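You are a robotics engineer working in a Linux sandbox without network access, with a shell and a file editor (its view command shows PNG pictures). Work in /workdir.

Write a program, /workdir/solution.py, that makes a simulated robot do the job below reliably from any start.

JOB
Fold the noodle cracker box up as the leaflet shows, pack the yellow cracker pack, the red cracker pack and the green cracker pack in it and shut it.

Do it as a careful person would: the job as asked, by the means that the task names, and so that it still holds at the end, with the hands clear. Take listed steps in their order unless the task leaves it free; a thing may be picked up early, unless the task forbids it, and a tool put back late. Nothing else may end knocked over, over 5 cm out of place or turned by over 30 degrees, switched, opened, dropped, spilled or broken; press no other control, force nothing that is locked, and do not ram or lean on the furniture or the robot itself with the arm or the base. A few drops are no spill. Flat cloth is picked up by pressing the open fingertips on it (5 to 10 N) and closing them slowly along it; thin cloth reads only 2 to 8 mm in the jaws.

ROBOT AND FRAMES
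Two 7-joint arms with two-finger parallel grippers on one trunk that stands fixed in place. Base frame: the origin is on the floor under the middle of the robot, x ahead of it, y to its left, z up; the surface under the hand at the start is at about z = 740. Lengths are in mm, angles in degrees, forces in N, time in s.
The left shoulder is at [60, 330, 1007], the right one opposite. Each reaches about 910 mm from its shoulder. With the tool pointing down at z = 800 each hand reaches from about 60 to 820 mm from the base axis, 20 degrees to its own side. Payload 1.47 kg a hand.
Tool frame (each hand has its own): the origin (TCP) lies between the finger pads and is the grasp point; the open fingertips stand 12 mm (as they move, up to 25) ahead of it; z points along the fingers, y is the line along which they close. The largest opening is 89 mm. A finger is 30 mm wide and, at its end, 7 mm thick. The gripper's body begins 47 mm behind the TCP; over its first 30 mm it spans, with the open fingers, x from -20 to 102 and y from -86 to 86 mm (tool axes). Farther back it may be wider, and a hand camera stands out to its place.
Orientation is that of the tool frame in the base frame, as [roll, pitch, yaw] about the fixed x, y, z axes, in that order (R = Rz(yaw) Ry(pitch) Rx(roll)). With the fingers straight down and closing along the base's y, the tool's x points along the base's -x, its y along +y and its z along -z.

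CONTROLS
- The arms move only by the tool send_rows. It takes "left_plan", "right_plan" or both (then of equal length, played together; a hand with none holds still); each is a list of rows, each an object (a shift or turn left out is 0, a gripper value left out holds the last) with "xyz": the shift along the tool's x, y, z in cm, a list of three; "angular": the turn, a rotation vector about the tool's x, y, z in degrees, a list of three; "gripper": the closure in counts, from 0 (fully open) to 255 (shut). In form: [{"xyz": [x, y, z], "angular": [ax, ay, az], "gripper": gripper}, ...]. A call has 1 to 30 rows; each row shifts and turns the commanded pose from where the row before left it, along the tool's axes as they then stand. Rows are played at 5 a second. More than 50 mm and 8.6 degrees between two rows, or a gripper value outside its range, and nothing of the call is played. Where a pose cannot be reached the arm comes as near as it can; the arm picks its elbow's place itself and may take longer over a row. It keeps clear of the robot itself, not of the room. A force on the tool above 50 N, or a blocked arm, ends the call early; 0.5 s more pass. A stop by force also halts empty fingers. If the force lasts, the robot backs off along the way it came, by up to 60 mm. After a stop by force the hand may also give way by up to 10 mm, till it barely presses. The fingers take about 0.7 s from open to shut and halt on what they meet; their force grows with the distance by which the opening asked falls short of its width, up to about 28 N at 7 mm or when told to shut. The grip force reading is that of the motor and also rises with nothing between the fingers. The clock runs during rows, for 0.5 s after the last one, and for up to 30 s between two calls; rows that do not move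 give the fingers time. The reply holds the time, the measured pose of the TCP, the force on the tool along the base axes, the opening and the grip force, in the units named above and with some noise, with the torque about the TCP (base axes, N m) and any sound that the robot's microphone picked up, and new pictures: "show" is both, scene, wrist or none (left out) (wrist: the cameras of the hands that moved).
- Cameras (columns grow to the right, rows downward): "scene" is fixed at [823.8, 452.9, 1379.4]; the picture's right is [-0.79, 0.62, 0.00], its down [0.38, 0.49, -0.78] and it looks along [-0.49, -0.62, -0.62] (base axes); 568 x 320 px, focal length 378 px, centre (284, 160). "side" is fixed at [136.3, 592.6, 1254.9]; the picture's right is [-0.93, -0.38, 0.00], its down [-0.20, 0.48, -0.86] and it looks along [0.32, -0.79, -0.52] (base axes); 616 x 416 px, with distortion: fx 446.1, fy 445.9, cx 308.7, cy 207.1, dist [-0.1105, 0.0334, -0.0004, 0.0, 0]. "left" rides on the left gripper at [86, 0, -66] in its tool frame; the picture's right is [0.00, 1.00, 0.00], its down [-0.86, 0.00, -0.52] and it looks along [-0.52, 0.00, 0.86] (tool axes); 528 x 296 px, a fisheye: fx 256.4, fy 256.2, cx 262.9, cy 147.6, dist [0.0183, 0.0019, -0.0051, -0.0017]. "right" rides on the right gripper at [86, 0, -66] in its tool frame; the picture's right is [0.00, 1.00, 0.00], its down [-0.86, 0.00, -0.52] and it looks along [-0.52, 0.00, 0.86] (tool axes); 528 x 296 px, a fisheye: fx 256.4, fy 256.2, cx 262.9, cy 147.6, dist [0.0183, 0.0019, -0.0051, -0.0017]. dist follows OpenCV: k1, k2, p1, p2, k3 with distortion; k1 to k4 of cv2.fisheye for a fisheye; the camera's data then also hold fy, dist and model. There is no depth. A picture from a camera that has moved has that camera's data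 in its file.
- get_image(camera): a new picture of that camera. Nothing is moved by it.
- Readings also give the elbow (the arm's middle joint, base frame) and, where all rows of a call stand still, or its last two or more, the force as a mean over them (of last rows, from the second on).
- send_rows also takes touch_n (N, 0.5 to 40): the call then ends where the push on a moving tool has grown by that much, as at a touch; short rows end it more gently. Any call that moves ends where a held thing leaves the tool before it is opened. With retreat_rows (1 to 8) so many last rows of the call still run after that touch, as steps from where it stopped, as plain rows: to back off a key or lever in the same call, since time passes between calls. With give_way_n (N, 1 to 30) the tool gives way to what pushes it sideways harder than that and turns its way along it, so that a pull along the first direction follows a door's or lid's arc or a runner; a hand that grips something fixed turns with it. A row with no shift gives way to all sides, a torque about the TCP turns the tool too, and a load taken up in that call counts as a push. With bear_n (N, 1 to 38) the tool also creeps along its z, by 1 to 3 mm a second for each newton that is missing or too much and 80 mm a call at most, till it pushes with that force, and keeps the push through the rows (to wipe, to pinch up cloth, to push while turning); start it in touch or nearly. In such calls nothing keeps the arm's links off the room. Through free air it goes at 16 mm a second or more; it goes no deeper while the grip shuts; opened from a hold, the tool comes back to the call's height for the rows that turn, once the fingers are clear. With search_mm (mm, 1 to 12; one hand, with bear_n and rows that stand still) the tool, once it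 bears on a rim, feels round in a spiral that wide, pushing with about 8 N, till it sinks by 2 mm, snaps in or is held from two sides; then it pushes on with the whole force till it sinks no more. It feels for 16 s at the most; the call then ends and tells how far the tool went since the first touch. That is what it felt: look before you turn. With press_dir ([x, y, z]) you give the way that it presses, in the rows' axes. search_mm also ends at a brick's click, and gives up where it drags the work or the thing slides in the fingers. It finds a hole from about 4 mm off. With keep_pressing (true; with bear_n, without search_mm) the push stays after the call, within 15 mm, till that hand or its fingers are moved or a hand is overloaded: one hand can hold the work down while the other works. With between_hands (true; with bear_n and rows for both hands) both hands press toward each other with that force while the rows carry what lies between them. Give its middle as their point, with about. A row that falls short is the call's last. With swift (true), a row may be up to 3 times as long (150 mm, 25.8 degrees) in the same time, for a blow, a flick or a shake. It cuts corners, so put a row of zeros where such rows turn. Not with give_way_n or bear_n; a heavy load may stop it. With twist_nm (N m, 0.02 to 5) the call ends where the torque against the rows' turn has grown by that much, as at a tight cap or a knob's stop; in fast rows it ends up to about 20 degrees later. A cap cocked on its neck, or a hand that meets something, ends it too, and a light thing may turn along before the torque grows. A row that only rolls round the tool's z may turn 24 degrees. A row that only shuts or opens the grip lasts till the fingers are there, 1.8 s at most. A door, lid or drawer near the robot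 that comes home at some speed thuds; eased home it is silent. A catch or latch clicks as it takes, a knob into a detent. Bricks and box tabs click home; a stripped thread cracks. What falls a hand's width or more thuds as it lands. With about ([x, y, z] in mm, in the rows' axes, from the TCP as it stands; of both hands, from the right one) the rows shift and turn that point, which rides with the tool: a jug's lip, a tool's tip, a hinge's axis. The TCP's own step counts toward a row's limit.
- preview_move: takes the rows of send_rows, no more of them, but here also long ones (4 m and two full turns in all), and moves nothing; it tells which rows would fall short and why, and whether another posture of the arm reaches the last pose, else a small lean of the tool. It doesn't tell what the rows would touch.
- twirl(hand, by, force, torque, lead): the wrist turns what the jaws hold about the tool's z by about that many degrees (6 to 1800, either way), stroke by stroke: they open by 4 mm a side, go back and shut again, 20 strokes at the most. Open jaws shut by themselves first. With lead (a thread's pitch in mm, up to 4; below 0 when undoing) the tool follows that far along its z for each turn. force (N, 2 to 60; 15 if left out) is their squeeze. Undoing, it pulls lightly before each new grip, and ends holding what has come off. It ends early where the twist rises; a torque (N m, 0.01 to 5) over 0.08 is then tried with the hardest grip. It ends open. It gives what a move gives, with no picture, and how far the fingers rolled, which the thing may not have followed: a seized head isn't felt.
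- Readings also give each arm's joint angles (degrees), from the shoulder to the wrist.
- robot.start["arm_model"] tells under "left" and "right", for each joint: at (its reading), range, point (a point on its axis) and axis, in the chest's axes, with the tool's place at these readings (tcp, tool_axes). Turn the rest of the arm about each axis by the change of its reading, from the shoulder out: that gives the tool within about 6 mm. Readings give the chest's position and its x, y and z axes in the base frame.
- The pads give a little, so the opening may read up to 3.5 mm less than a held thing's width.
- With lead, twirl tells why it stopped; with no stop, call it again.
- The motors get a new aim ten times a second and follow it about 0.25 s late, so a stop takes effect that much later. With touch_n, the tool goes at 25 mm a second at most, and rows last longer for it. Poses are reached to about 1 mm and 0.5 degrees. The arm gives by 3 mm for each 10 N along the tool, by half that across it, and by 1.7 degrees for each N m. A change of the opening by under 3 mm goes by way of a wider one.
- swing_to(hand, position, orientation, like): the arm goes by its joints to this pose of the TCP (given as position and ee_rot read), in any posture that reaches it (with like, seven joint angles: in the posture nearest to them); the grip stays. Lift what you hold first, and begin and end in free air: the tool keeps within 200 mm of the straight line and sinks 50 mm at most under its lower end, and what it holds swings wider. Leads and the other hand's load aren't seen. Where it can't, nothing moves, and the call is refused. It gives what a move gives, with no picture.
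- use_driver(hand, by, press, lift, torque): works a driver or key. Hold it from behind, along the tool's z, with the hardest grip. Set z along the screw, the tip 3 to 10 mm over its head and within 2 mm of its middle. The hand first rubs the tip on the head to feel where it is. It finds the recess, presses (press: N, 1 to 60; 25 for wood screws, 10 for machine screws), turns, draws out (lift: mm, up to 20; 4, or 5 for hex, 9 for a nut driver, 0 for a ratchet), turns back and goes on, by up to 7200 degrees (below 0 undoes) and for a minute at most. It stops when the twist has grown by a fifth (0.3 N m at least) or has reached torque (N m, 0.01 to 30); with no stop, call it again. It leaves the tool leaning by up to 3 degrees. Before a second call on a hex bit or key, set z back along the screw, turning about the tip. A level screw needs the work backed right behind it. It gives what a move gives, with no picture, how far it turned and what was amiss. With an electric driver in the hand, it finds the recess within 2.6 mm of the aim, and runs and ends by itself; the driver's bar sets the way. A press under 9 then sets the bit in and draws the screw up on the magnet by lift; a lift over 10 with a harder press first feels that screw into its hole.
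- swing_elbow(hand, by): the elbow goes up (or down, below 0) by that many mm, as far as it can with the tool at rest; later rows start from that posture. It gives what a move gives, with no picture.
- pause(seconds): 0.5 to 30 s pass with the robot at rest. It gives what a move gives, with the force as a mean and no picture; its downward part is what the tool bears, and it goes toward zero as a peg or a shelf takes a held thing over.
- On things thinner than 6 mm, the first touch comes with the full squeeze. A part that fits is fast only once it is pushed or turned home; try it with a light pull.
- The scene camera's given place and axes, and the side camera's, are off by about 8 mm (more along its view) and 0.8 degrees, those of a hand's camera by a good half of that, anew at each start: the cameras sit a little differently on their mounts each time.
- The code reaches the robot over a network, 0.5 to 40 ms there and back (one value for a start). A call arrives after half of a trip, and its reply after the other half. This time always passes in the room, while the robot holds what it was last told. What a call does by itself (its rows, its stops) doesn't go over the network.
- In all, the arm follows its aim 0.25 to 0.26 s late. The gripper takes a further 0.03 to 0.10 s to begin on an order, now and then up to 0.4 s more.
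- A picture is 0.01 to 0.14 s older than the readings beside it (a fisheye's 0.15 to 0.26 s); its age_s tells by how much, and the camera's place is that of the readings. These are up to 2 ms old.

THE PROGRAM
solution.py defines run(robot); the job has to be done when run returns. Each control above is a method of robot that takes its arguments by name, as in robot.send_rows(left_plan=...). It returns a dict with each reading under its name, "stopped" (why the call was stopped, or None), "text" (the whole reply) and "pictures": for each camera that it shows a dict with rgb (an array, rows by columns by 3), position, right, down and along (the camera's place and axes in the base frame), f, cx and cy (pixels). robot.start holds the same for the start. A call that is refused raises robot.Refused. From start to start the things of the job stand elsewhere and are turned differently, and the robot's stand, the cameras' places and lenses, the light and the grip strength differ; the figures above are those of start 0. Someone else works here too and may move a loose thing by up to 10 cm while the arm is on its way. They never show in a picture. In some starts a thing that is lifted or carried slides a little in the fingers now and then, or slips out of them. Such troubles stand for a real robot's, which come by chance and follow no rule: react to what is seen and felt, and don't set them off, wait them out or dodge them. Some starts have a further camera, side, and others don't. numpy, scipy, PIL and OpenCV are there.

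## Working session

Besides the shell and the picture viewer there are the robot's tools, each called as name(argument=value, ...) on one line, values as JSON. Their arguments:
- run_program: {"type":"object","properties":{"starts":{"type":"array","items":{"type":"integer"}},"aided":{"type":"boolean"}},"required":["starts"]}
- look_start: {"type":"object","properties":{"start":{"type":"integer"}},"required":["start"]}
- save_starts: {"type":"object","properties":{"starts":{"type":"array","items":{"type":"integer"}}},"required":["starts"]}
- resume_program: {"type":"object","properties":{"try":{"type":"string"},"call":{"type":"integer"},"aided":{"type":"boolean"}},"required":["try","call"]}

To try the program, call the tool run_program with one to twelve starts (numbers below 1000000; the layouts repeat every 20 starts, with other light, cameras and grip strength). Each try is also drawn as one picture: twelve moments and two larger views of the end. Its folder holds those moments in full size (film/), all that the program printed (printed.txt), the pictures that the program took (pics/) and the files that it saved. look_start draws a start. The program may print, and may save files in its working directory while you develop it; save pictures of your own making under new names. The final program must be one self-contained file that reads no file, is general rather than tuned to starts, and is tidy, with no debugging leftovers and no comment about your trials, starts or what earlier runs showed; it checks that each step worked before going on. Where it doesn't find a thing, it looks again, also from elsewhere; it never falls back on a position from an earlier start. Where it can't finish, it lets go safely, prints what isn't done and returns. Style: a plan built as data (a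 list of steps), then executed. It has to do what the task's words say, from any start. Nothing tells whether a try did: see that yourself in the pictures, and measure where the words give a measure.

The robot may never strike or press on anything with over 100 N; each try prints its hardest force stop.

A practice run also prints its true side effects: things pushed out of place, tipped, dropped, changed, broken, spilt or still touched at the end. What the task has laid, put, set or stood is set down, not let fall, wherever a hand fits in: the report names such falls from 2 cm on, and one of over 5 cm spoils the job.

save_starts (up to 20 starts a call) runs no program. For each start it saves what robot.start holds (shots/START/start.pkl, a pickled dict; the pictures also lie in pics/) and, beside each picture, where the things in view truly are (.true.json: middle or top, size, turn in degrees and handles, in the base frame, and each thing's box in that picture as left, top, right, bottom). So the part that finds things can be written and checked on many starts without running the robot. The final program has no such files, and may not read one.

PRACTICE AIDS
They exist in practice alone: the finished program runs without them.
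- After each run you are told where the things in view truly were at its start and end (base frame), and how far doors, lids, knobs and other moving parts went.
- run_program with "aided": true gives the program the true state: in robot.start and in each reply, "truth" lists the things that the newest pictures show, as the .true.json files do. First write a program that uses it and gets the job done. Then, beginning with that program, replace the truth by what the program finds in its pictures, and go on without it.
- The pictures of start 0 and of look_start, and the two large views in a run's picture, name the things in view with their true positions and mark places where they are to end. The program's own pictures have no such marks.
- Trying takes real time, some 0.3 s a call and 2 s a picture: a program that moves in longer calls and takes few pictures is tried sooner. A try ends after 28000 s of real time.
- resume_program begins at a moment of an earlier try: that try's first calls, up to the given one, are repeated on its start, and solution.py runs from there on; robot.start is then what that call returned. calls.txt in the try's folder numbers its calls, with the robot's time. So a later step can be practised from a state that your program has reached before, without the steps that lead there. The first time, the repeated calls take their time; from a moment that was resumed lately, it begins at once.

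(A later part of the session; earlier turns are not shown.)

```bash
cd /workdir; sed -n 311,620p src/f_job.py
```

```text
        def pose(angle, width, height=22, gap=0):
            pad = backing - inward * (2 + gap + 15 * cos(angle)) + up * height
            return Pose(pad + (end * cos(angle) + inward * sin(angle)) * width / 2,
                        ori(sign * end[1] * angle, (sign * (90 - wall), 0)), width)

        self.arms.reach(hand, pose(-50, 58, 85, 5), pose(-50, 58, 60, 5))
        self.arms.go(hand, pose(-50, 58, 22, 5), pose(-25, 56, 22, 3), pose(0, 57), pose(20, 58),
                     pose(45, 56), pose(70, 44), pose(90, 14), step=12, settle=3)
        self.arms.go(hand, pose(90, 18, 40, 1), pose(90, 18, 85, 1), step=20)
        self.folds[name] = 87
        self.look(hand, lookout, name)
        self.check_fold(name, 72)

    def raise_front_wall(self):
        """Pull the front wall up by the inner wall, which stands on it like a handle."""
        lookout = down(20, 150, 125, 0, 60)
        self.hold_down(FLOOR_HOLD, lookout)

        def pose(angle, width):
            lean, radius = angle / 3, INNER_Y - FRONT_Y
            return down(0, FRONT_Y + radius * cos(angle) - 18 * sin(lean),
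                        CARD / 2 + radius * sin(angle) + 18 * cos(lean), 0, width, (0, -lean))

        self.arms.reach('left', down(0, 150, 75, 0, 60), down(0, 148, 19.5, 0, 60), step=20)
        self.arms.go('left', pose(0, 30), pose(0, 0), step=4, settle=2)
        check(self.arms.width('left') > 1.5, 'the inner wall is not in the fingers')
        self.arms.go('left', *[pose(angle, 0) for angle in (10, 20, 30, 40, 50, 60, 45, 30)],
                     pose(30, 70), step=8, settle=2)
        self.folds['front wall'] = 24
        self.look('left', lookout, 'front wall', 'inner wall')
        self.check_fold('front wall', 12)

    def square_side(self, name):
        """Push a side wall upright, so that the inner wall can pass over its ear."""
        out = X * side_of(name)

        def pose(reach, height):
            return pad_pose(out * (SIDE_X + reach) + (0, 40, height), ori(90, 3 * out[:2]), 60, -out)

        self.arms.travel('left', pose(22, 90), self.headroom)
        self.arms.go('left', pose(22, 34), pose(4, 34), pose(-2, 34), step=12, settle=2)
        self.arms.go('left', pose(15, 34), pose(15, 90), step=20)

    def roll_inner_wall(self):
        """The outer finger holds the front wall up; the inner one takes the inner wall round."""
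        arms, angle, radius = self.arms, self.folds['front wall'], INNER_Y - FRONT_Y
        behind = FRONT_Y + radius * cos(angle) + 10
        low = min(radius * sin(angle) - 6, 36)
        arms.travel('left', front_pad(behind + 2, 75, 3, 70), self.headroom)
        arms.reach('left', front_pad(behind, low, 3, 70), step=15)
        way = [front_pad(FRONT_Y + radius * cos(t), radius * sin(t) - 9, 3, 70)
               for t in (28, 36, 44, 52) if t > angle]
        arms.go('left', *way, front_pad(min(108, behind), 37, 3, 70), front_pad(90.5, 36, 3, 70),
                front_pad(91.5, 36, 52, 72), step=8)
        # The inner wall's slope, the finger's distance along it, the hand's lean, the wall's crease.
        for slope, along, lean, y, z in (
                (155, 33, 49, 88, 56.5), (165, 31, 40, 88, 56.5), (180, 32, 28, 88, 56.5),
                (200, 33, 16, 87, 56.5), (220, 35, 6, 85, 56), (235, 36, 0, 83, 55),
                (248, 36, 0, 81.5, 54), (258, 36, 0, 80.5, 53), (265, 35, 0, 80, 52), (270, 35, 0, 80, 51)):
            y, z = y + along * cos(slope) + sin(slope), z + along * sin(slope) - cos(slope)
            width = (89 - y) / cos(lean)
            arms.go('left', front_pad(89, z - width * sin(lean), lean, width), step=4, sweep=5)
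            check(arms.force('left')[2] < 22, 'the inner wall jams on an ear')
        arms.go('left', front_pad(83, 16, 0, 0), settle=3)
        arms.go('left', front_pad(83, 11, 0, 0), step=2, settle=3)

    def press_tabs_home(self):
        """The right hand presses the wall top flat while the left one guides the inner wall."""
        arms, self.holding = self.arms, None
        arms.rise('right', 35)
        arms.rise('right', 95)
        check(arms.width('left') < 14, 'the inner wall does not close on the ears')
        arms.resync('left')
        guide = arms.aimed('left')._replace(width=10.5)
        thumb = down(-72, guide.tip[1] + 2.5, 56.5, 90, 0, (-21, 6))
        arms.go('right', down(-40, -110, 100, -90), down(-80, -90, 100, 90))
        arms.reach('right', shifted(thumb, (-14, -40, 45)), shifted(thumb, Z * 13))
        arms.go('right', thumb, step=3)
        arms.grip('left', 10.5, settle=3)
        arms.heard, depth = '', 0
        for _ in range(12):
            depth += np.clip((41 - arms.force('right')[2]) / 5, -1, 3)
            arms.move({'left': [shifted(guide, -Z * min(0.4 * depth, 6))],
                       'right': [shifted(thumb, (0.25 * depth, 0, -depth))]}, step=2)
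            if 'click' in arms.heard:
                break
        arms.pause(1)
        arms.go('left', shifted(guide, -Z * 6)._replace(width=13), settle=3)
        arms.pause(2)
        arms.go('right', shifted(thumb, Z * 13), shifted(thumb, (-14, -40, 45)), down(-80, -110, 110, 90),
                step=20)
        return 'click' in arms.heard

    def lock_front_wall(self):
        lookout = down(20, 150, 125, 0, 60)
        self.hold_down(FLOOR_HOLD, lookout, 'front wall', 'inner wall')
        for name in ('near side', 'far side'):
            if self.folds[name] < 87:
                self.square_side(name)
        self.roll_inner_wall()
        clicked = self.press_tabs_home()
        self.let_go()
        before = self.folds
        self.folds = {**before, **LOCKED_FRONT}
        self.look('left', lookout, 'front wall')
        if self.folds['front wall'] < 80 or not clicked:
            self.folds = {**before, 'wall top': 30}
            raise Trouble('the tabs are not in their slots')
        self.folds.update(LOCKED_FRONT)
        self.loose -= set(LOCKED_FRONT)
        self.locked = True

    def make_room_for_lid(self):
        self.set_station(WORK_X + 7, np.clip(self.free_y(124), -140, -110))

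    def raise_back_wall(self):
        """Swing the back wall up and crease the lid, holding them by the near wing."""
        arms = self.arms
        self.pinch_front(55)
        arms.travel('right', down(-105, -220, 130, 0, 70), self.headroom)
        self.look('right', down(-105, -200, 130, 90, 70))

        def pose(back_wall, lid, width, away=0):
            axes = ori(90, (0, back_wall + lid - 35))
            x = -LID_X - 8 * (width > 50)
            return Pose(on_lid(back_wall, lid, 95, 16) + X * x - axes[:, 2] * away, axes, width)

        start = self.folds['back wall'], self.folds['lid']
        arms.reach('right', pose(*start, 70, 70), pose(*start, 70), step=20)
        arms.go('right', pose(*start, 30), pose(*start, 0), step=3, settle=3)
        check(arms.width('right') > 1.5, 'the wing is not in the fingers')
        self.headroom = 240
        way = [pose(angle, start[1] * (92 - angle) / 92, 0)
               for angle in (10, 20, 30, 40, 50, 60, 70, 80, 88, 92) if angle > start[0]]
        arms.go('right', *way, step=12, settle=10)
        arms.go('right', *[pose(angle, 95 - angle, 0) for angle in (80, 70, 60, 50, 42, 36)],
                step=10, settle=10)
        arms.go('right', pose(40, 48, 0), pose(43, 33, 0), step=12)
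        arms.go('right', pose(43, 33, 30), pose(43, 33, 70), step=5, settle=2)
        arms.go('right', pose(43, 33, 70, 70))
        self.let_go()
        self.folds.update({'back wall': 38, 'lid': 25})
        self.look('right', down(-165, -110, 240, 165), 'back wall', 'lid')
        self.check_fold('back wall', 25)
        self.check_fold('lid', 12)

    def over_pack(self, colour, height, width):
        """The left hand above a pack, its camera as nearly toward the box as the wrist allows."""
        pack = self.packs[colour]
        middle = outward('left', down(*pack.origin, 0))
        camera = min((c for c in (pack.heading, pack.heading + 180) if abs(wrap(c - middle)) < 160),
                     key=lambda c: abs(wrap(c + 100)))
        return self.arms.from_base(down(*pack.origin + Z * height, camera, width))

    def look_at_packs(self, colours):
        """The places of these packs in the box, as x, y and turn."""
        self.arms.travel('left', down(0, PACK_Y, 125, -90, 70), 110, settle=1)
        view, places = self.view('left'), []
        for colour in colours:
            check(self.see_pack(view, colour, 60), f'the {colour} pack does not lie in the box')
            x, y, _ = self.arms.frame.from_base(self.packs[colour].origin)
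            places.append((x, y, wrap(self.packs[colour].heading - self.arms.frame.heading - 90, 180)))
        return places

    def pick_pack(self, colour, grip):
        """Take a pack with the fingertips this high up its sides; gives the pose it was taken in."""
        arms, height = self.arms, 135
        for _ in range(6):
            expected = self.packs[colour]
            arms.travel('left', self.over_pack(colour, height, 62), 60, settle=1)
            if not self.see_pack(self.view('left'), colour, 120):
                self.search_packs([colour])
            if np.linalg.norm(self.packs[colour].origin - expected.origin) > 25:
                height = 135
            elif height > 60:
                height = 55
            else:
                break
        pose = self.over_pack(colour, grip, 62)
        arms.reach('left', at_height(pose, pose.tip[2] + 24))
        check(arms.go('left', pose, touch=6), f'the fingers do not fit over the {colour} pack')
        arms.grip('left', 44, settle=4)
        pose = arms.aimed('left')
        if not 47 < arms.width('left') < 56:
            arms.grip('left', 70)
            raise Trouble(f'the {colour} pack is not in the fingers')
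        return pose

    def set_down(self, pose):
        """Lower what the left hand holds till it lies, and let go of it."""
        arms = self.arms
        if not arms.go('left', shifted(pose, Z * 6), touch=8, carrying=True):
            check(arms.actual('left').tip[2] < pose.tip[2] + 14, 'the pack does not go in')
        arms.go('left', shifted(pose, -Z), step=2, touch=4, carrying=True)
        arms.grip('left', 57, settle=3)
        arms.rise('left', 70)

    def carry_pack(self, colour, taken, slot):
        """Carry the pack low, lift it over the wall, and see how it lies in the fingers."""
        arms = self.arms
        over, way = shifted(slot, Z * 53), [shifted(taken, Z * 27)]
        if taken.tip[1] > 215:
            part = (taken.tip[1] - 190) / (taken.tip[1] - slot.tip[1])
            way.append(over._replace(tip=way[0].tip + (slot.tip - taken.tip) * (part, part, 0)))
        arms.go('left', *way, at_height(way[-1], over.tip[2]), over, step=25, settle=1, carrying=True)
        check(arms.width('left') > 47, f'the {colour} pack has slipped out')
        arms.resync('left')
        expected = Frame(*arms.frame.to_base((slot.tip[0], PACK_Y, CARD + 53)), arms.frame.heading + 90)
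        place, share = fit_pack(self.view('left'), colour, expected)
        if share > 0.6:
            slid = arms.frame.from_base(place.origin)[1] - PACK_Y
            slot = shifted(slot, -Y * slid)
        arms.go('left', at_height(slot, over.tip[2]), carrying=True)
        self.set_down(slot)

    def put_pack(self, colour, x):
        arms = self.arms
        self.clear_hands()
        self.look('left', down(30, 110, 135, 0, 62))
        grip = 11 if x == 0 else 7
        taken = self.pick_pack(colour, grip)
        try:
            self.carry_pack(colour, taken, down(x, PACK_Y, CARD + grip, -90, 44))
        except Trouble:
            if arms.width('left') > 47:
                arms.rise('left', taken.tip[2] + 62)
                arms.reach('left', at_height(taken, arms.aimed('left').tip[2]))
                self.set_down(taken)
            raise
        self.packs[colour] = Frame(*arms.frame.to_base((x, PACK_Y, CARD)), arms.frame.heading + 90)
        (at_x, at_y, turned), = self.look_at_packs([colour])
        check(abs(at_x - x) < 9 and abs(at_y - PACK_Y) < 7 and abs(turned) < 7,
              f'the {colour} pack lies askew')

    def spread_packs(self, *colours):
        """Open the fingers between two packs, to make room for the third."""
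        arms = self.arms
        self.look('left', down(30, 110, 135, 0, 62))
        places = self.look_at_packs(colours)
        pose = down(np.mean([x for x, _, _ in places]), PACK_Y, 14, -90)
        arms.reach('left', at_height(pose, 60), at_height(pose, 30))
        check(arms.go('left', pose, touch=8), 'the fingers do not fit between the packs')
        arms.go('left', *[down(0, PACK_Y, 14, -90, width) for width in (20, 35, 45, 52, 58)], settle=3)
        places = self.look_at_packs(colours)
        check(all(abs(x) > 60 for x, _, _ in places), 'the packs are not far enough apart')

    def bring_box_forward(self):
        self.set_station(*SHUTTING_PLACE)

    def tuck_wings(self):
        """Both hands squeeze the wings in, and take the lid down by them."""
        arms, start = self.arms, (self.folds['back wall'], self.folds['lid'])

        def both(*stages, **options):
            ways = {hand: [] for hand in HANDS}
            for back_wall, lid, x, inside, shift in stages:
                for hand, sign in zip(HANDS, (1, -1)):
                    tip = on_lid(back_wall, lid, 125, inside) + (sign * (x + 14.1), 0, -3.3) + shift
                    ways[hand].append(Pose(tip, ori(180, (sign * 13, 0)), 0))
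            arms.move(ways, **options)

        ahead = on_lid(*start, 125, 18)[1] + 60
        arms.travel('left', down(100, 60, self.headroom, 0), self.headroom)
        arms.travel('left', down(140, ahead + 10, 205, 180), 205)
        both((*start, 135, 18, (0, 55, 20)), settle=1)
        arms.resync(*HANDS)
        both((*start, 131, 18, 0), step=20)
        both((*start, 117, 18, 0), (*start, 107, 21, 0), (*start, 94.5, 23, 0), step=5, settle=2)
        check(arms.force('left')[0] > 2.5 and arms.force('right')[0] < -2.5, 'the wings are not between the hands')
        both(*[(back_wall, lid, 94.5, 23, Y * lead) for back_wall, lid, lead in (
            (42, 38, 0), (48, 50, 0), (57, 51, 0), (65, 52, 0), (74, 53, 0), (82, 54, 1),
            (90, 56, 2), (90, 64, 3), (90, 71, 3), (90, 78, 3)) if back_wall + lid > sum(start)], step=6)
        both((90, 78, 102, 23, Y * 3), (90, 78, 125, 23, (0, 3, 5)), (90, 78, 130, 23, (0, 3, 60)), step=10)
        self.folds.update({'back wall': 90, 'lid': 80, 'near wing': 89, 'far wing': 89,
                           'near back ear': 90, 'far back ear': 90})
        self.loose = {'back wall', 'lid'}
        arms.travel('left', down(100, 150, 200, 180), 200)

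    def shut_lid(self):
        arms, lookout = self.arms, down(-90, 10, 170, 180)
        self.clear_hands()
        self.look('right', down(-165, -110, 240, 165), 'back wall', 'lid')
        if self.folds['back wall'] + self.folds['lid'] < 160:
            self.tuck_wings()
        self.headroom = 150
        self.look('right', lookout, 'lid')
        self.check_fold('lid', 68)
        arms.travel('right', down(-20, 45, 110, 180), self.headroom)
        check(arms.go('right', down(-20, 45, 49.5, 180), step=5, settle=5, touch=20)
              or arms.actual('right').tip[2] < 53, 'something keeps the lid from shutting')
        self.folds['lid'] = 90
        self.look('right', lookout, 'lid')
        self.check_fold('lid', 86)
```

```bash
cd /workdir; cat src/c_vision.py; cat dev/sub.py; cat mk.sh
```

```text
# --------------------------------------------------------------- seeing

class View:
    """A hand camera's picture; mount is the error of the camera's place (shift, turn), if known."""

    def __init__(self, hand, picture, blobs, mount):
        self.hand, self.picture, self.blobs = hand, picture, blobs
        self.rgb = np.asarray(picture['rgb'], np.float32)
        self.green = cv2.GaussianBlur(self.rgb[..., 1], (0, 0), 0.7)
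        self.calibrated = mount is not None
        self.set_mount(mount if self.calibrated else np.zeros(6))

    def set_mount(self, mount):
        axes = np.array([self.picture[key] for key in ('right', 'down', 'along')], float).T
        self.eye = np.asarray(self.picture['position'], float) + axes @ mount[:3]
        self.axes = axes @ turn(mount[3:])

    def project(self, points):
        p = self.picture
        local = (points - self.eye) @ self.axes
        radius = np.hypot(local[..., 0], local[..., 1]) + 1e-9
        angle = np.arctan2(radius, local[..., 2])
        bent = angle * (1 + sum(k * angle ** (2 * i + 2) for i, k in enumerate(p['dist'])))
        scale = np.where(angle < 1.35, bent, 10) / radius
        return local[..., :2] * scale[..., None] * (p['f'], p['fy']) + (p['cx'], p['cy'])

    def shows(self, points):
        """Which points lie in the picture and are not hidden by a hand."""
        pixels = self.project(points)
        height, width = self.green.shape
        seen = np.all((pixels > 5) & (pixels < (width - 6, height - 6)), axis=-1)
        seen &= np.linalg.norm(pixels - (width / 2, height / 2), axis=-1) < 0.51 * width
        rays = points - self.eye
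        length = np.linalg.norm(rays, axis=-1)
        for centre, radius in self.blobs:
            along = np.clip(rays @ (centre - self.eye) / length, 0, length)
            nearest = self.eye + rays * (along / length)[..., None]
            seen &= np.linalg.norm(nearest - centre, axis=-1) > radius
        return seen

    @staticmethod
    def read(image, pixels):
        pixels = pixels.astype(np.float32)
        return cv2.remap(image, pixels[..., 0], pixels[..., 1], cv2.INTER_LINEAR,
                         borderMode=cv2.BORDER_REPLICATE)

    def from_above(self, image, middle, reach, cell):
        """The image laid on the level plane through middle, and where it is valid."""
        steps = np.arange(-reach, reach + cell / 2, cell)
        points = middle + steps[None, :, None] * X + steps[:, None, None] * Y
        return self.read(image, self.project(points)), self.shows(points)

    def find_steps(self, image, pixels, normals, reach):
        """Along each normal, the offset and the contrast of the best step from high to low."""
        offsets = np.arange(-reach - 2, reach + 2.1, 0.5)
        values = self.read(image, pixels[:, None] + normals[:, None] * offsets[None, :, None])
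        drop = values[:, :-4] - values[:, 4:]
        offsets = offsets[2:-2]
        peak = (drop[:, 1:-1] >= drop[:, :-2]) & (drop[:, 1:-1] > drop[:, 2:])
        contrast = drop[:, 1:-1] / (values[:, 1:-5] + 10)
        score = np.where(peak, contrast, 0) * np.exp(-0.5 * (offsets[1:-1] / (reach + 1)) ** 2)
        rows, best = np.arange(len(pixels)), score.argmax(axis=1)
        before, at, after = (drop[rows, best + i] for i in range(3))
        fine = 0.25 * (before - after) / np.minimum(before - 2 * at + after, -1e-6)
        found = np.where(peak[rows, best], contrast[rows, best], 0)
        return offsets[best + 1] + np.clip(fine, -0.25, 0.25), found


def solve(residuals, spread, rounds=3):
    """Robust least squares about zero; spread tells how far each unknown may be off."""
    values = np.zeros(len(spread))
    for _ in range(rounds):
        errors, scale = residuals(values)
        slopes = np.array([(residuals(values + step)[0] - errors) / 0.01
                           for step in np.eye(len(values)) * 0.01]).T
        weights = 0.3 / (1 + (errors / scale) ** 2) ** 2
        normal = slopes.T @ (slopes * weights[:, None]) + np.diag(1 / spread ** 2)
        values = values - np.linalg.solve(normal, slopes.T @ (errors * weights) + values / spread ** 2)
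    return values, np.sqrt(np.diag(np.linalg.inv(normal)))


def on_panels(placed, numbers, points):
    axes, offsets = (np.array(column)[numbers] for column in zip(*placed.values()))
    return np.einsum('nij,nj->ni', axes, points) + offsets


def visible_edges(view, frame, folds):
    """The borders at which this view should pass from pale board to something dark.

    Gives each one's panel, its place on that panel, its pixel and the outward normal there.
    """
    placed, eye = place_panels(folds), frame.from_base(view.eye)
    axes = np.array([a for a, _ in placed.values()])[EDGE_PANEL]
    middle = on_panels(placed, EDGE_PANEL, EDGE_POINT)
    distance = np.linalg.norm(eye - middle, axis=1)
    to_eye = np.einsum('nji,nj->ni', axes, unit(eye - middle))
    across = unit(np.cross(np.cross(Z, EDGE_NORMAL), to_eye))
    slant = np.sum(across * EDGE_NORMAL, axis=1)
    across *= np.sign(slant)[:, None]
    face = Z * np.sign(to_eye[:, 2:])
    local = EDGE_POINT + np.where(EDGE_CUT[:, None], face, across) * CARD / 2
    points = on_panels(placed, EDGE_PANEL, local)
    pixel_size = distance / view.picture['f']
    outward = np.einsum('nij,nj->ni', axes, across) * pixel_size[:, None]
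    in_front = 1 - 12 / distance
    beyond = board_depth(placed, eye, points + 3 * outward)
    before = board_depth(placed, eye, points - 2.5 * outward)
    band = -np.sum(across * face, axis=1) * CARD / pixel_size
    usable = np.isinf(beyond) | (EDGE_CUT & (band > 1.3) & (beyond > in_front))
    usable &= np.isfinite(before) & (before > in_front)
    usable &= ~EDGE_CUT | (abs(slant) > 0.2)
    usable &= view.shows(frame.to_base(points))
    pixels = view.project(frame.to_base(points[usable]))
    tangents = np.einsum('nij,nj->ni', axes, np.cross(Z, EDGE_NORMAL))[usable]
    along = unit(view.project(frame.to_base(points[usable] + tangents)) - pixels)
    normals = along[:, ::-1] * (1, -1)
    out = view.project(frame.to_base((points + outward)[usable])) - pixels
    normals *= np.sign(np.sum(normals * out, axis=1))[:, None]
    return EDGE_PANEL[usable], local[usable], pixels, normals


Fit = namedtuple('Fit', 'frame folds doubt share count')


def fit_box(views, frame, folds, free=(), mounts=None, reaches=(12, 7, 4, 2.5, 2.5)):
    """Fit the box's place, the folds named in free and, if given, the cameras' mounts."""
    folds, free = dict(folds), list(free)
    hands = sorted({view.hand for view in views}) if mounts else []
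    spread = np.r_[30, 30, 8, [15] * len(free), [4, 4, 4, 0.5, 0.5, 0.5] * len(hands)]
    known = 3 + len(free)

    def changed(values):
        for view in views if hands else ():
            first = known + 6 * hands.index(view.hand)
            view.set_mount(mounts[view.hand] + values[first:first + 6])
        return (frame.moved(*values[:2], 0, values[2]),
                {**folds, **{name: folds[name] + v for name, v in zip(free, values[3:])}})

    changed(np.zeros(len(spread)))
    for reach in reaches:
        matches, count = [], 0
        for view in views:
            panels, local, pixels, normals = visible_edges(view, frame, folds)
            if len(panels):
                offsets, contrast = view.find_steps(view.green, pixels, normals, reach)
                good = contrast > 0.12
                targets = pixels + normals * offsets[:, None]
                matches.append((view, panels[good], local[good], targets[good], normals[good]))
                count += len(panels)
        if sum(len(match[1]) for match in matches) < 20:
            return Fit(frame, folds, np.full(known, np.inf), 0, count)

        def residuals(values):
            new_frame, new_folds = changed(values)
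            placed = place_panels(new_folds)
            errors = [np.sum((view.project(new_frame.to_base(on_panels(placed, panels, local)))
                              - targets) * normals, axis=1)
                      for view, panels, local, targets, normals in matches]
            return np.concatenate(errors), 0.6 * reach

        values, doubt = solve(residuals, spread)
        share = np.sum(abs(residuals(values)[0]) < 1.2) / count
        frame, folds = changed(values)
        for i, hand in enumerate(hands):
            mounts[hand] = mounts[hand] + values[known + 6 * i:known + 6 * i + 6]
    return Fit(frame, folds, doubt[:known], share, count)


def slopes_of(image, blur):
    image = cv2.GaussianBlur(image, (0, 0), blur)
    return cv2.Sobel(image, cv2.CV_32F, 1, 0) / 8, cv2.Sobel(image, cv2.CV_32F, 0, 1) / 8


def search_box(view, frame, folds, reach, headings):
    """The likeliest place of the box within reach of frame, by its outline on the table."""
    cell, half = 4, 360
    plane = frame.origin + Z * CARD
    image, valid = view.from_above(np.log(view.green + 10), plane, reach + half, cell)
    gx, gy = slopes_of(image, 1)
    gain = cv2.erode(valid.astype(np.float32), np.ones((5, 5))) / (np.hypot(gx, gy) + 0.08)
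    gx, gy = gx * gain, gy * gain
    placed, best = place_panels(folds), (-np.inf, frame)
    for heading in headings:
        turned = frame.moved(0, 0, 0, heading)
        shape = np.zeros((2 * half // cell + 1,) * 2, np.float32)
        for name, (axes, offset) in placed.items():
            rays = turned.to_base(BORDERS[name][0] @ axes.T + offset) - view.eye
            shadow = view.eye + rays * ((plane[2] - view.eye[2]) / np.minimum(rays[:, 2:], -20))
            cv2.fillConvexPoly(shape, np.int32(np.round((shadow - plane + half)[:, :2] / cell)), 1)
        sx, sy = slopes_of(shape, 1.5)
        score = (cv2.matchTemplate(gx, sx, cv2.TM_CCORR) + cv2.matchTemplate(gy, sy, cv2.TM_CCORR))
        _, top, _, (column, row) = cv2.minMaxLoc(score)
        if top > best[0]:
            best = top, turned.moved(column * cell - reach, row * cell - reach, 0, 0)
    return best[1]


def scan_fold(view, frame, folds, name, angles):
    """The angle of one fold at which the box's borders best lie on steps in the picture."""
    def support(angle):
        panels, _, pixels, normals = visible_edges(view, frame, {**folds, name: angle})
        if not len(panels):
            return 0
        offsets, contrast = view.find_steps(view.green, pixels, normals, 3)
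        return np.sum(np.where(contrast > 0.12, 1 - (offsets / 3.5) ** 2, -0.7))

    return max(sorted(angles, key=lambda angle: abs(angle - folds[name])), key=support)


def measure_box(view, frame, folds, loose, unsure):
    """Fit the box near frame, or wherever it has gone, with its loose folds.

    The folds named in unsure may have any angle.
    """
    def fit_from(start):
        fit = fit_box([view], start, folds, loose, None if view.calibrated else {view.hand: np.zeros(6)})
        if not unsure or not fit.share:
            return fit
        found = fit.folds
        for name in unsure:
            found[name] = scan_fold(view, fit.frame, found, name, range(-36, 125, 4))
        return fit_box([view], fit.frame, found, loose, reaches=(5, 3, 2.5))

    fit = fit_from(frame)
    if fit.share < 0.6:
        other = fit_from(search_box(view, frame, folds, 140, range(-42, 43, 6)))
        fit = max(fit, other, key=lambda f: f.share)
    return fit


def tint(view, colour):
    """How strongly each pixel has a pack's colour: above 0 on the pack, below 0 on wood and board."""
    red, green, blue = cv2.split(cv2.GaussianBlur(view.rgb, (0, 0), 0.7))
    excess, neutral = {
        'yellow': (np.minimum(green, np.minimum(3 * green - 1.5 * red, 4 * red - 3.3 * green)) - blue, 0.12),
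        'red': (red - 1.5 * np.maximum(green, blue) + 0.5 * blue, 0.14),
        'green': (green - np.maximum(red, 0.8 * blue), 0.01),
    }[colour]
    return np.clip((excess / (red + green + blue + 20) - neutral) * 1000, -70, 200)


def fit_pack(view, colour, frame):
    """Fit a pack that lies flat to its outline; gives its place and the share that fits."""
    image, share = tint(view, colour), 0
    for reach in (7, 4, 2.5, 2.5):
        eye, points, outs = frame.from_base(view.eye), [], []
        for out, half, along, length in ((X, PACK[0] / 2, Y, PACK[1]), (Y, PACK[1] / 2, X, PACK[0])):
            for sign in (1, -1):
                height = 0 if sign * eye @ out > half else PACK[2]
                for s in np.linspace(-0.42, 0.42, 16):
                    points.append(sign * half * out + s * length * along + height * Z)
                    outs.append(sign * out)
        seen = view.shows(frame.to_base(points))
        if seen.sum() < 22:
            return frame, 0
        points, outs = np.array(points)[seen], np.array(outs)[seen]
        pixels = view.project(frame.to_base(points))
        normals = unit(view.project(frame.to_base(points + np.cross(outs, Z))) - pixels)[:, ::-1] * (1, -1)
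        normals *= np.sign(np.sum(normals * (view.project(frame.to_base(points + outs)) - pixels),
                                  axis=1))[:, None]
        offsets, contrast = view.find_steps(image + 170, pixels, normals, reach)
        targets = pixels + normals * np.where(contrast > 0.08, offsets, 50)[:, None]

        def residuals(values):
            moved = frame.moved(*values[:2], 0, values[2]).to_base(points + outs * values[3])
            return np.sum((view.project(moved) - targets) * normals, axis=1), 0.7 * reach

        values, _ = solve(residuals, vec(20, 20, 10, 1))
        share = np.mean(abs(residuals(values)[0]) < 1.8)
        frame = frame.moved(*values[:2], 0, values[2])
    return frame, share


def find_pack(view, colour, middle, reach):
    """The place of a pack that lies within reach of middle, or None."""
    cell, half = 3, 78
    image, valid = view.from_above(tint(view, colour), middle + Z * PACK[2] * 0.6, reach + half, cell)
    image = np.clip(cv2.dilate(image, np.ones((2, 2))), 0, 50) / 50 * valid.astype(np.float32)
    steps, headings, scores = np.arange(-half, half + 1, cell), range(0, 180, 6), []
    for heading in headings:
        along = abs(steps[None] * cos(heading) + steps[:, None] * sin(heading))
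        across = abs(steps[:, None] * cos(heading) - steps[None] * sin(heading))
        outside = np.maximum(along - PACK[0] / 2, across - PACK[1] / 2)
        tray = (outside < 0) & (np.hypot(along - 36, across) > 20)
        ring = (outside > 5) & (outside < 14)
        shape = np.float32(tray / tray.sum() - ring / ring.sum())
        scores.append(cv2.matchTemplate(image, shape, cv2.TM_CCORR))
    score, best = np.max(scores, axis=0), np.argmax(scores, axis=0)
    for _ in range(4):
        _, top, _, (column, row) = cv2.minMaxLoc(score)
        if top < 0.25:
            break
        place = middle + (column * cell - reach, row * cell - reach, 0)
        frame, share = fit_pack(view, colour, Frame(*place, headings[best[row, column]]))
        if share > 0.75:
            return frame
        cv2.circle(score, (column, row), 15, 0, -1)
    return None

H='/workdir/src/e_hinge.py'; J='/workdir/src/f_job.py'; A='/workdir/src/d_arms.py'; C='/workdir/src/c_vision.py'; P='/workdir/src/g_plan.py'; M='/workdir/src/b_model.py'; W='/workdir/dev/wrap.py'
def sub(p,a,b):
    s=open(p).read(); assert s.count(a)>=1,(p,a); open(p,'w').write(s.replace(a,b))
def body(p,name,new):
    import re
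    s=open(p).read(); m=re.search(r'^( *)def '+name+r'\(.*?(?=^\1(?:def |# ----|@)|^(?:def|class|# ---)|\Z)',s,re.S|re.M); assert m,name
    old=m.group(0); tail=old[len(old.rstrip('\n')):]
    open(p,'w').write(s.replace(old,new.strip('\n')+tail if new else ''))
#!/bin/bash
# ./mk.sh            final build;   ./mk.sh dev CRUTCH LAST ATTEMPTS [RESUME]
cd /workdir; python3 - "$@" <<'P'
import sys,glob
s='\n'.join(open(f).read().rstrip('\n')+'\n' for f in sorted(glob.glob('src/*.py')))
a=sys.argv[1:]
if a: s+=f"\nCRUTCH, LAST, ATTEMPTS, RESUME = {a[1]}, {a[2]}, {a[3]}, '{a[4] if len(a)>4 else ''}'\n"+open('dev/wrap.py').read()
open('solution.py','w').write(s); compile(s,'solution.py','exec'); print(len(s.splitlines()),'lines')
P
```

```bash
cd /workdir; ls runs | tail -8; awk '/^## 3/,/^## 4/' runs/048_start1/log.txt | cut -c1-200; awk '/^## 7/,/^## 8/' runs/048_start1/log.txt | cut -c1-220 | head -50
```

```text
047_start2
047_start8
048_start1
048_start13
048_start16
048_start18
048_start2
048_start8
## 3 fold up the near side call 27 t 43 frame [ 386.9 -210.3  740. ] 3.4 box[ 1.1 -0.7]-0 
 28   44 clear_hands:941  L[ -0.7 130.3 149.6] F[-0.2  0.1 -1.6] w0 R[ -20.4 -249.6  149.9] F[ 0.6  0.3 -1.3] w0 box[ 1.1 -0.7]-0 
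 29   46 hold_down:950    R[-125.5   33.7  126.1] F[ 0.5 -0.  -0.3] w70 box[ 1.1 -0.7]-0 
 30   50 hold_down:953    L[54.8 67.9 65.7] F[0.3 0.2 0.1] w0 box[ 1.1 -0.7]-0 
 31   52 hold_down:954    L[55.1 67.8 11.1] F[-0.  -0.4 -0.2] w0 box[ 1.1 -0.7]-0 
 32   53 hold_down:955    L[55.2 67.9 11.4] F[-0.   0.1  0.1] w0 box[ 1.1 -0.7]-0 
 33   54 hold_down:955    L[55.2 67.9 11.4] F[-0.  -0.5  0.3] w0 box[ 1.1 -0.7]-0 
 34   56 keep_pressi:683  L[56.  66.6  4.6] F[-3.1  3.8 24.3] w0 box[ 1.  -1.7]-0 
 35   57 find_box:886     R[-127.1   33.1  125.3] F[-0.1  0.2 -1. ] w70 box[ 1.  -1.7]-0 
  V10 r share 0.95 n94 0.3s doubt[0.4 1.  0.2] err[1.1 1.7]0.3 NS*1(0)
 37   60 catch_edge:749   R[-123.4   32.5    5.9] F[ 0.3 -0.2  0.1] w70 box[-1.2 -1.7]-0 
 38   60 catch_edge:749   R[-121.5   33.4    4.7] F[ 0.2  0.8 -0.5] w70 box[-1.2 -1.7]-0 
 39   62 catch_edge:750   R[-119.3   33.7    1.6] F[ 0.3  0.3 -0.6] w70 box[-1.2 -1.7]-0 
 40   62 catch_edge:750   R[-119.9   32.3    2.5] F[-0.3  0.5  0. ] w70 box[-1.2 -1.7]-0 
 41   64 catch_edge:754   R[-113.9   31.3    2.6] F[-4.4  0.5  1.9] w71 box[-0.2 -2.8]-0 
 42   64 catch_edge:754   R[-112.5   30.4    2.6] F[-7.9 -1.2 -0.7] w72 box[ 0.8 -2.9]-0 
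 43   65 catch_edge:754   R[-110.9   29.7    2.1] F[-9.8 -3.2  0.4] w72 box[ 1.8 -2.9]1 
 44   66 catch_edge:754   R[-108.7   29.7    2.8] F[-10.8  -2.9  -0.4] w72 box[ 3.8 -3. ]1 
 45   67 catch_edge:754   R[-108.6   29.7    2.9] F[-11.7  -2.3   0. ] w72 box[ 4.8 -3.1]1 
 46   68 pry:770          R[-108.2   29.5    7.7] F[-11.3  -1.3  -0.5] w72 box[ 4.8 -3.1]1 NS=6
 47   69 pry:770          R[-106.    29.5   15.8] F[-10.2  -2.8  -2.3] w72 box[ 4.8 -3.1]1 NS=16
 48   70 pry:770          R[-101.7   29.4   24.2] F[-12.2  -3.1   1.3] w72 box[ 5.8 -3.1]1 NS=28
 49   71 pry:770          R[-96.   29.4  32.7] F[-11.7  -4.    2.9] w72 box[ 5.8 -3.1]1 NS=40
 50   72 pry:775          R[-125.3   32.2   37.9] F[-0.2 -0.2  0.2] w70 box[ 5.8 -3.1]1 NS=14
 51   73 find_box:886     R[-125.9   33.5  100. ] F[-0.3 -0.1  0.2] w70 box[ 5.8 -3.1]1 NS=14
 52   74 find_box:886     R[-125.7   32.5  125.3] F[-0.2 -0.3 -0.3] w70 box[ 5.8 -3.1]1 NS=14
  V11 r share 0.94 n89 0.4s doubt[0.5 1.  0.2] err[1.  2.3]0.1 NS*15(14)
 54   76 catch_edge:749   R[-122.5   32.8    6.2] F[0.1 0.7 0.2] w70 box[-1.  -2.3]-0 NS=14
 55   76 catch_edge:749   R[-121.7   32.2    6.6] F[ 0.9  0.1 -0.2] w70 box[-1.  -2.3]-0 NS=14
 56   78 catch_edge:750   R[-119.5   32.9    3.5] F[-0.5 -0.7  0.5] w70 box[-1.  -2.3]-0 NS=14
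 57   78 catch_edge:750   R[-120.2   32.9    3.5] F[-0.5  0.1  0.3] w70 box[-1.  -2.3]-0 NS=14
 58   79 catch_edge:754   R[-113.1   32.8    3.3] F[-3.2  1.2 -0.5] w71 box[-1.  -2.3]-0 NS=14
 59   80 catch_edge:754   R[-112.7   32.7    3.2] F[-5.3  1.3  1.1] w71 box[-1.  -2.3]-0 NS=14
 60   83 stand_up:790     R[-71.2  32.2  39.2] F[-4.  -0.8  0. ] w72 box[-1.  -2.3]-0 NS=85
 61   86 fold_over:804    R[-51.   31.9  15.2] F[-9.4 -5.9 15.5] w32 box[-0.  -3.4]-0 NS=160 NFE=-74 NBE=-74
 62   87 fold_over:811    R[-50.3  32.   14.1] F[-11.2  -8.   25.3] w32 box[-0.  -3.4]-0 NS=161 NFE=-79 NBE=-79
 63   88 fold_over:811    R[-49.9  32.   13.8] F[-12.1  -7.3  29.4] w33 box[-0.  -3.4]-0 NS=162 NFE=-79 NBE=-79
 64   92 fold_over:812    L[53.9 65.8  4.7] F[ 2.5  1.6 24.4] w0 R[-49.7  32.2  13.8] F[-13.2  -8.3  32.5] w33 box[ 0.  -2.4]-0 NS=162 NFE=-79 NBE=-79
 65   95 fold_over:814    R[-106.2   33.2   77.1] F[ 1.1 -0.2 -1.3] w60 box[ 0.  -2.4]-0 NS=95 NFE=-44 NBE=-44
 66   96 find_box:886     R[-107.5   32.9  100. ] F[0.8 0.1 0.1] w60 box[ 0.  -2.4]-0 NS=95 NFE=-44 NBE=-44
 67   97 find_box:886     R[-125.6   32.9  125.4] F[0.6 0.1 0.2] w70 box[ 0.  -2.4]-0 NS=95 NFE=-44 NBE=-44
  V12 r share 0.82 n123 0.8s doubt[0.3 1.2 0.2] err[1.7 1.7]0.6 NBE*0(-44)! NFE*20(-44)! NS*94(95) BAD
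## 4 fold up the far side call 68 t 97 frame [ 396. -213.  740.] 4.0 box[0. 0.]0 NS=95 NFE=-44 NBE=-44
## 7 crease the inner wall call 170 t 261 frame [ 384.8 -214.4  740. ] 5.6 box[ 1.  -1.8]-1 NS=85 FS=89 NFE=89 FFE=88 WT=1 IW?1 NBE=-44 FBE=-41
171  263 find_box:886     L[  0.5 168.1 125.3] F[-1.3 -0.8  0.6] w70 box[ 1.  -1.8]-1 NS=85 FS=89 NFE=89 FFE=88 WT=1 IW=1 NBE=-44 FBE=-41
  V24 l share 0.86 n124 0.4s doubt[0.6 0.4 0.2] err[1.9 0.3]0.9 FFE88(88) FS87(89) IW*1(1) NFE89(89) NS83(85)
173  265 catch_edge:749   L[ -1.6 159.    4.7] F[-0.6  0.5 -0.2] w70 box[-1.9 -0.3]-1 NS=85 FS=89 NFE=89 FFE=88 WT=1 IW=1 NBE=-44 FBE=-41
174  266 catch_edge:749   L[  0.6 159.9   5. ] F[-0.5 -0.2 -0.6] w70 box[-1.9 -0.3]-1 NS=85 FS=89 NFE=89 FFE=88 WT=1 IW=1 NBE=-44 FBE=-41
175  268 catch_edge:750   L[ -0.1 158.9   2.4] F[ 0.7 -0.5  1.5] w70 box[-1.9 -0.3]-1 NS=85 FS=89 NFE=89 FFE=88 WT=1 IW=1 NBE=-44 FBE=-41
176  268 catch_edge:750   L[ -0.2 158.8   2.3] F[0.  0.2 3.7] w71 box[-1.9 -0.3]-1 NS=85 FS=89 NFE=89 FFE=88 WT=1 IW=1 NBE=-44 FBE=-41
177  270 catch_edge:754   L[  0.2 151.1   2.1] F[-0.   2.9  1.8] w71 box[-1.9 -0.3]-1 NS=85 FS=89 NFE=89 FFE=88 WT=1 IW=1 NBE=-44 FBE=-41
178  270 catch_edge:754   L[ -0.1 150.6   1.7] F[-0.9  7.   2.2] w72 box[-1.9 -0.3]-1 NS=85 FS=89 NFE=89 FFE=88 WT=1 IW=1 NBE=-44 FBE=-41
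179  272 catch_edge:754   L[  0.1 149.6   1.7] F[-0.9 11.9  4.1] w71 box[-1.  -1.4]-1 NS=85 FS=89 NFE=89 FFE=88 WT=1 IW=1 NBE=-44 FBE=-41
180  273 pry:770          L[ -0.5 149.5   4.2] F[ 0.3 -0.  -0.7] w74 box[-1.  -1.4]-1 NS=85 FS=89 NFE=89 FFE=88 FW=1 WT=1 IW=1 NBE=-44 FBE=-41 STOP row 2 (left hand): the held thing left the tool; the comman
181  274 pry:770          L[ -0.2 149.1   5.2] F[-0.8 11.5 -0.5] w72 box[-1.  -1.4]-1 NS=85 FS=89 NFE=89 FFE=88 FW=2 WT=1 IW=1 NBE=-44 FBE=-41
182  275 pry:770          L[  0.1 147.1  15.1] F[-1.  11.7  0.9] w72 box[-1.1 -2.4]-1 NS=85 FS=89 NFE=89 FFE=88 FW=4 WT=5 IW=4 NBE=-44 FBE=-41
183  276 pry:770          L[  0.7 142.9  23.2] F[-1.3 15.1  3.2] w73 box[-0.2 -3.5]-1 NS=85 FS=89 NFE=89 FFE=88 FW=3 WT=11 IW=11 NBE=-44 FBE=-41
184  278 pry:770          L[  0.8 136.1  31.8] F[-2.7 13.3  6.3] w73 box[-0.2 -3.5]-1 NS=85 FS=89 NFE=89 FFE=88 WT=23 IW=18 NBE=-44 FBE=-41
185  279 pry:775          L[ -0.1 162.7  36.7] F[0.3 0.1 0.1] w70 box[-0.2 -3.5]-1 NS=85 FS=89 NFE=89 FFE=88 WT=6 IW=3 NBE=-44 FBE=-41
186  279 find_box:886     L[ -1.1 163.3  98.6] F[0.2 0.6 0.4] w70 box[-0.2 -3.5]-1 NS=85 FS=89 NFE=89 FFE=88 WT=6 IW=3 NBE=-44 FBE=-41
187  280 find_box:886     L[  0.8 166.9 126.1] F[ 0.2  0.2 -0.7] w70 box[-0.2 -3.5]-1 NS=85 FS=89 NFE=89 FFE=88 WT=6 IW=3 NBE=-44 FBE=-41
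  V25 l share 0.87 n128 0.4s doubt[0.6 0.4 0.2] err[-1.1 -1. ]0.7 FFE87(88) FS85(89) IW*8(3) NFE89(89) NS84(85)
189  283 catch_edge:749   L[  0.6 161.3   6.3] F[0.2 0.7 0.2] w70 box[1.1 1. ]-1 NS=85 FS=89 NFE=89 FFE=88 WT=6 IW=3 NBE=-44 FBE=-41
190  284 catch_edge:749   L[ -0.4 162.1   6.9] F[-0.2 -0.2 -0.3] w70 box[1.1 1. ]-1 NS=85 FS=89 NFE=89 FFE=88 WT=6 IW=3 NBE=-44 FBE=-41
191  285 catch_edge:750   L[  0.2 160.    4.1] F[-0.1  1.3 -0.5] w70 box[1.1 1. ]-1 NS=85 FS=89 NFE=89 FFE=88 WT=6 IW=3 NBE=-44 FBE=-41
192  286 catch_edge:750   L[  0.7 160.3   3.3] F[ 0.8  0.4 -0.4] w70 box[1.1 1. ]-1 NS=85 FS=89 NFE=89 FFE=88 WT=6 IW=3 NBE=-44 FBE=-41
193  287 catch_edge:754   L[ -0.  152.6   3.7] F[-0.3  3.7 -0.3] w70 box[1.1 1. ]-1 NS=85 FS=89 NFE=89 FFE=88 WT=6 IW=3 NBE=-44 FBE=-41
194  288 catch_edge:754   L[ -0.1 152.2   3.8] F[-0.6  5.3  1.4] w71 box[1.1 1. ]-1 NS=85 FS=89 NFE=89 FFE=88 WT=6 IW=3 NBE=-44 FBE=-41
195  291 stand_up:790     L[  0.3 111.4  38.7] F[-0.1  3.1  2.9] w71 box[1.1 1. ]-1 NS=85 FS=89 NFE=89 FFE=88 FW=4 WT=61 IW=15 NBE=-44 FBE=-41
196  294 fold_over:804    L[ 0.  76.2 24.8] F[-0.9  3.1  2.2] w71 box[1.1 1. ]-1 NS=85 FS=89 NFE=89 FFE=88 WT=129 IW=13 NBE=-44 FBE=-41
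197  294 fold_over:811    L[ 0.4 75.4 23.8] F[0.2 2.  3.2] w71 box[1.1 1. ]-1 NS=85 FS=89 NFE=89 FFE=88 WT=132 IW=13 NBE=-44 FBE=-41
198  296 fold_over:812    L[ 0.4 75.5 23.9] F[0.  1.7 3. ] w71 R[ 15.8 -56.9   5. ] F[-1.8 -4.6 23.5] w0 box[1.1 1. ]-1 NS=85 FS=89 NFE=89 FFE=88 WT=132 IW=12 NBE=-44 FBE=-41
199  299 fold_over:814    L[ -0.5 146.2  77.2] F[-0.2 -0.1  0.6] w61 box[1.1 1. ]-1 NS=85 FS=89 NFE=89 FFE=88 FW=1 WT=72 IW=5 NBE=-44 FBE=-41
200  300 find_box:886     L[ -0.3 146.7  99.6] F[0.3 0.6 0. ] w61 box[1.1 1. ]-1 NS=85 FS=89 NFE=89 FFE=88 FW=1 WT=72 IW=5 NBE=-44 FBE=-41
201  300 find_box:886     L[ -0.6 167.4 126.5] F[-1.1  1.1  1. ] w70 box[1.1 1. ]-1 NS=85 FS=89 NFE=89 FFE=88 FW=1 WT=72 IW=5 NBE=-44 FBE=-41
  V26 l share 0.77 n130 0.4s doubt[0.7 0.2 0.2] err[-0.7 -5.5]0.8 FFE80(88)! IW*88(5)! NFE85(89) NS77(85)! BAD
!! Could not crease the inner wall: the inner wall stands at 5 degrees only.
203  302 let_go:935       R[  8.6 -54.9  24.2] F[ 0.5 -0.  -0.9] w0 box[-0.9  1.1]0 NS=85 FS=89 NFE=89 FFE=88 FW=1 WT=72 IW=5 NBE=-44 FBE=-41
204  303 let_go:936       R[  8.8 -54.4 100.3] F[ 0.9 -0.1  0.3] w0 box[-0.9  1.1]0 NS=85 FS=89 NFE=89 FFE=88 FW=1 WT=72 IW=5 NBE=-44 FBE=-41
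205  304 clear_hands:941  L[  0.8 129.8 149.8] F[ 0.8 -0.6  1. ] w0 R[ -17.8 -250.3  150.4] F[ 0.6 -1.  -0.4] w0 box[-0.9  1.1]0 NS=85 FS=89 NFE=89 FFE=88 FW=1 WT=72 IW=5 NBE?-44 FBE?-41
206  305 find_box:886     L[ 30.2  80.5 189.5] F[-0.  -0.1  0.5] w60 box[-0.9  1.1]0 NS?85 FS=89 NFE=89 FFE=88 FW=1 WT=72 IW=5 NBE?-44 FBE?-41
  V27 l share 0.73 n237 0.1s doubt[0.4 0.5 0.1] err[ 1.5 -0.2]0.3 FBE-39 FS88(89) NS80
208  306 clear_hands:941  L[ -0.2 129.5 149.8] F[0.4 0.1 0. ] w0 R[ -19.9 -249.6  150.2] F[0.  0.5 0.3] w0 box[-1.5  0.2]-0 NS?85 FS=89 NFE=89 FFE=88 FW=1 WT=72 IW=5 NBE?-44 FBE?-41
209  308 hold_down:950    L[ -1.3 166.7 125.2] F[ 0.2 -0.4  0.7] w70 box[-1.5  0.2]-0 NS?85 FS=89 NFE=89 FFE=88 FW=1 WT=72 IW=5 NBE?-44 FBE?-41
210  310 hold_down:953    R[ 15.8 -58.5  64.7] F[ 0.4 -0.1  0.2] w0 box[-1.5  0.2]-0 NS=85 FS=89 NFE=89 FFE=88 FW=1 WT=72 IW=5 NBE=-44 FBE=-41
211  313 hold_down:954    R[ 13.8 -57.8  10.3] F[ 0.2 -0.3  0.4] w0 box[-1.5  0.2]-0 NS=85 FS=89 NFE=89 FFE=88 FW=1 WT=72 IW=5 NBE=-44 FBE=-41
212  314 hold_down:955    R[ 13.9 -58.3  10.5] F[ 0.  -0.1  0.1] w0 box[-1.5  0.2]-0 NS=85 FS=89 NFE=89 FFE=88 FW=1 WT=72 IW=5 NBE=-44 FBE=-41
213  314 hold_down:955    R[ 16.  -57.7  11.4] F[ 0.2 -0.3  0. ] w0 box[-1.5  0.2]-0 NS=85 FS=89 NFE=89 FFE=88 FW=1 WT=72 IW=5 NBE=-44 FBE=-41
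214  317 keep_pressi:683  R[ 15.9 -57.7   5.3] F[-3.3  1.9 24.1] w0 box[-0.5  0.1]-0 NS=85 FS=89 NFE=89 FFE=88 FW=1 WT=72 IW=5 NBE=-44 FBE=-41
215  318 find_box:886     L[ -0.2 167.  125.4] F[ 0.5 -0.9  1.1] w70 box[-0.5  0.1]-0 NS=85 FS=89 NFE=89 FFE=88 FW=1 WT=72 IW=5 NBE=-44 FBE=-41
  V28 l share 0.94 n79 0.4s doubt[0.7 0.9 0.2] err[-1.4 -1. ]1.0 FFE86(88) IW*76(5)! NFE89(89) NS84(85) BAD
217  320 catch_edge:749   L[  0.4 162.2   5.4] F[-0.1  0.3 -0.1] w70 box[0. 0.]0 NS=85 FS=89 NFE=89 FFE=88 FW=1 WT=72 IW=5 NBE=-44 FBE=-41
218  320 catch_edge:749   L[ -0.6 161.9   6.5] F[ 0.2 -0.  -1. ] w70 box[0. 0.]0 NS=85 FS=89 NFE=89 FFE=88 FW=1 WT=72 IW=5 NBE=-44 FBE=-41
```

```bash
cd /workdir; ls dev runs | tr '\n' ' '; grep -l "IW\|inner" dev/e*.py; 
```

```text
dev: base.py cam.py dry.py e1.py e10.py e11.py e12.py e13.py e14.py e15.py e16.py e17.py e18.py e19.py e2.py e20.py e21.py e22.py e23.py e24.py e25.py e26.py e27.py e28.py e29.py e3.py e4.py e5.py e6.py e7.py e8.py e9.py h.py maps.py maps2.py prims.py sub.py t1.py t2.py t3.py t4.py t5.py t6.py view.py vt.py wrap.py  runs: 002_start2 003_start2 004_start2 005_start2 006_start2 007_start2 008_start2 009_start2 010_start2 011_start2 012_start2 013_start2 014_start2 015_start2 016_start1 017_start1 018_start1 019_start1 020_start1 021_start1 022_start1 023_start1 024_start1 025_start1 026_start1 027_start1 028_start1 029_start1 030_start1 031_start1 032_start1 033_start1 034_start1 035_start1 036_start1 037_start1 038_start1 039_start1 040_start1 041_start1 042_start1 043_start0 043_start13 043_start15 044_start14 045_start1 045_start13 045_start16 045_start18 045_start2 045_start8 046_start18 047_start1 047_start13 047_start16 047_start18 047_start2 047_start8 048_start1 048_start13 048_start16 048_start18 048_start2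 048_start8 dev/e11.py
```

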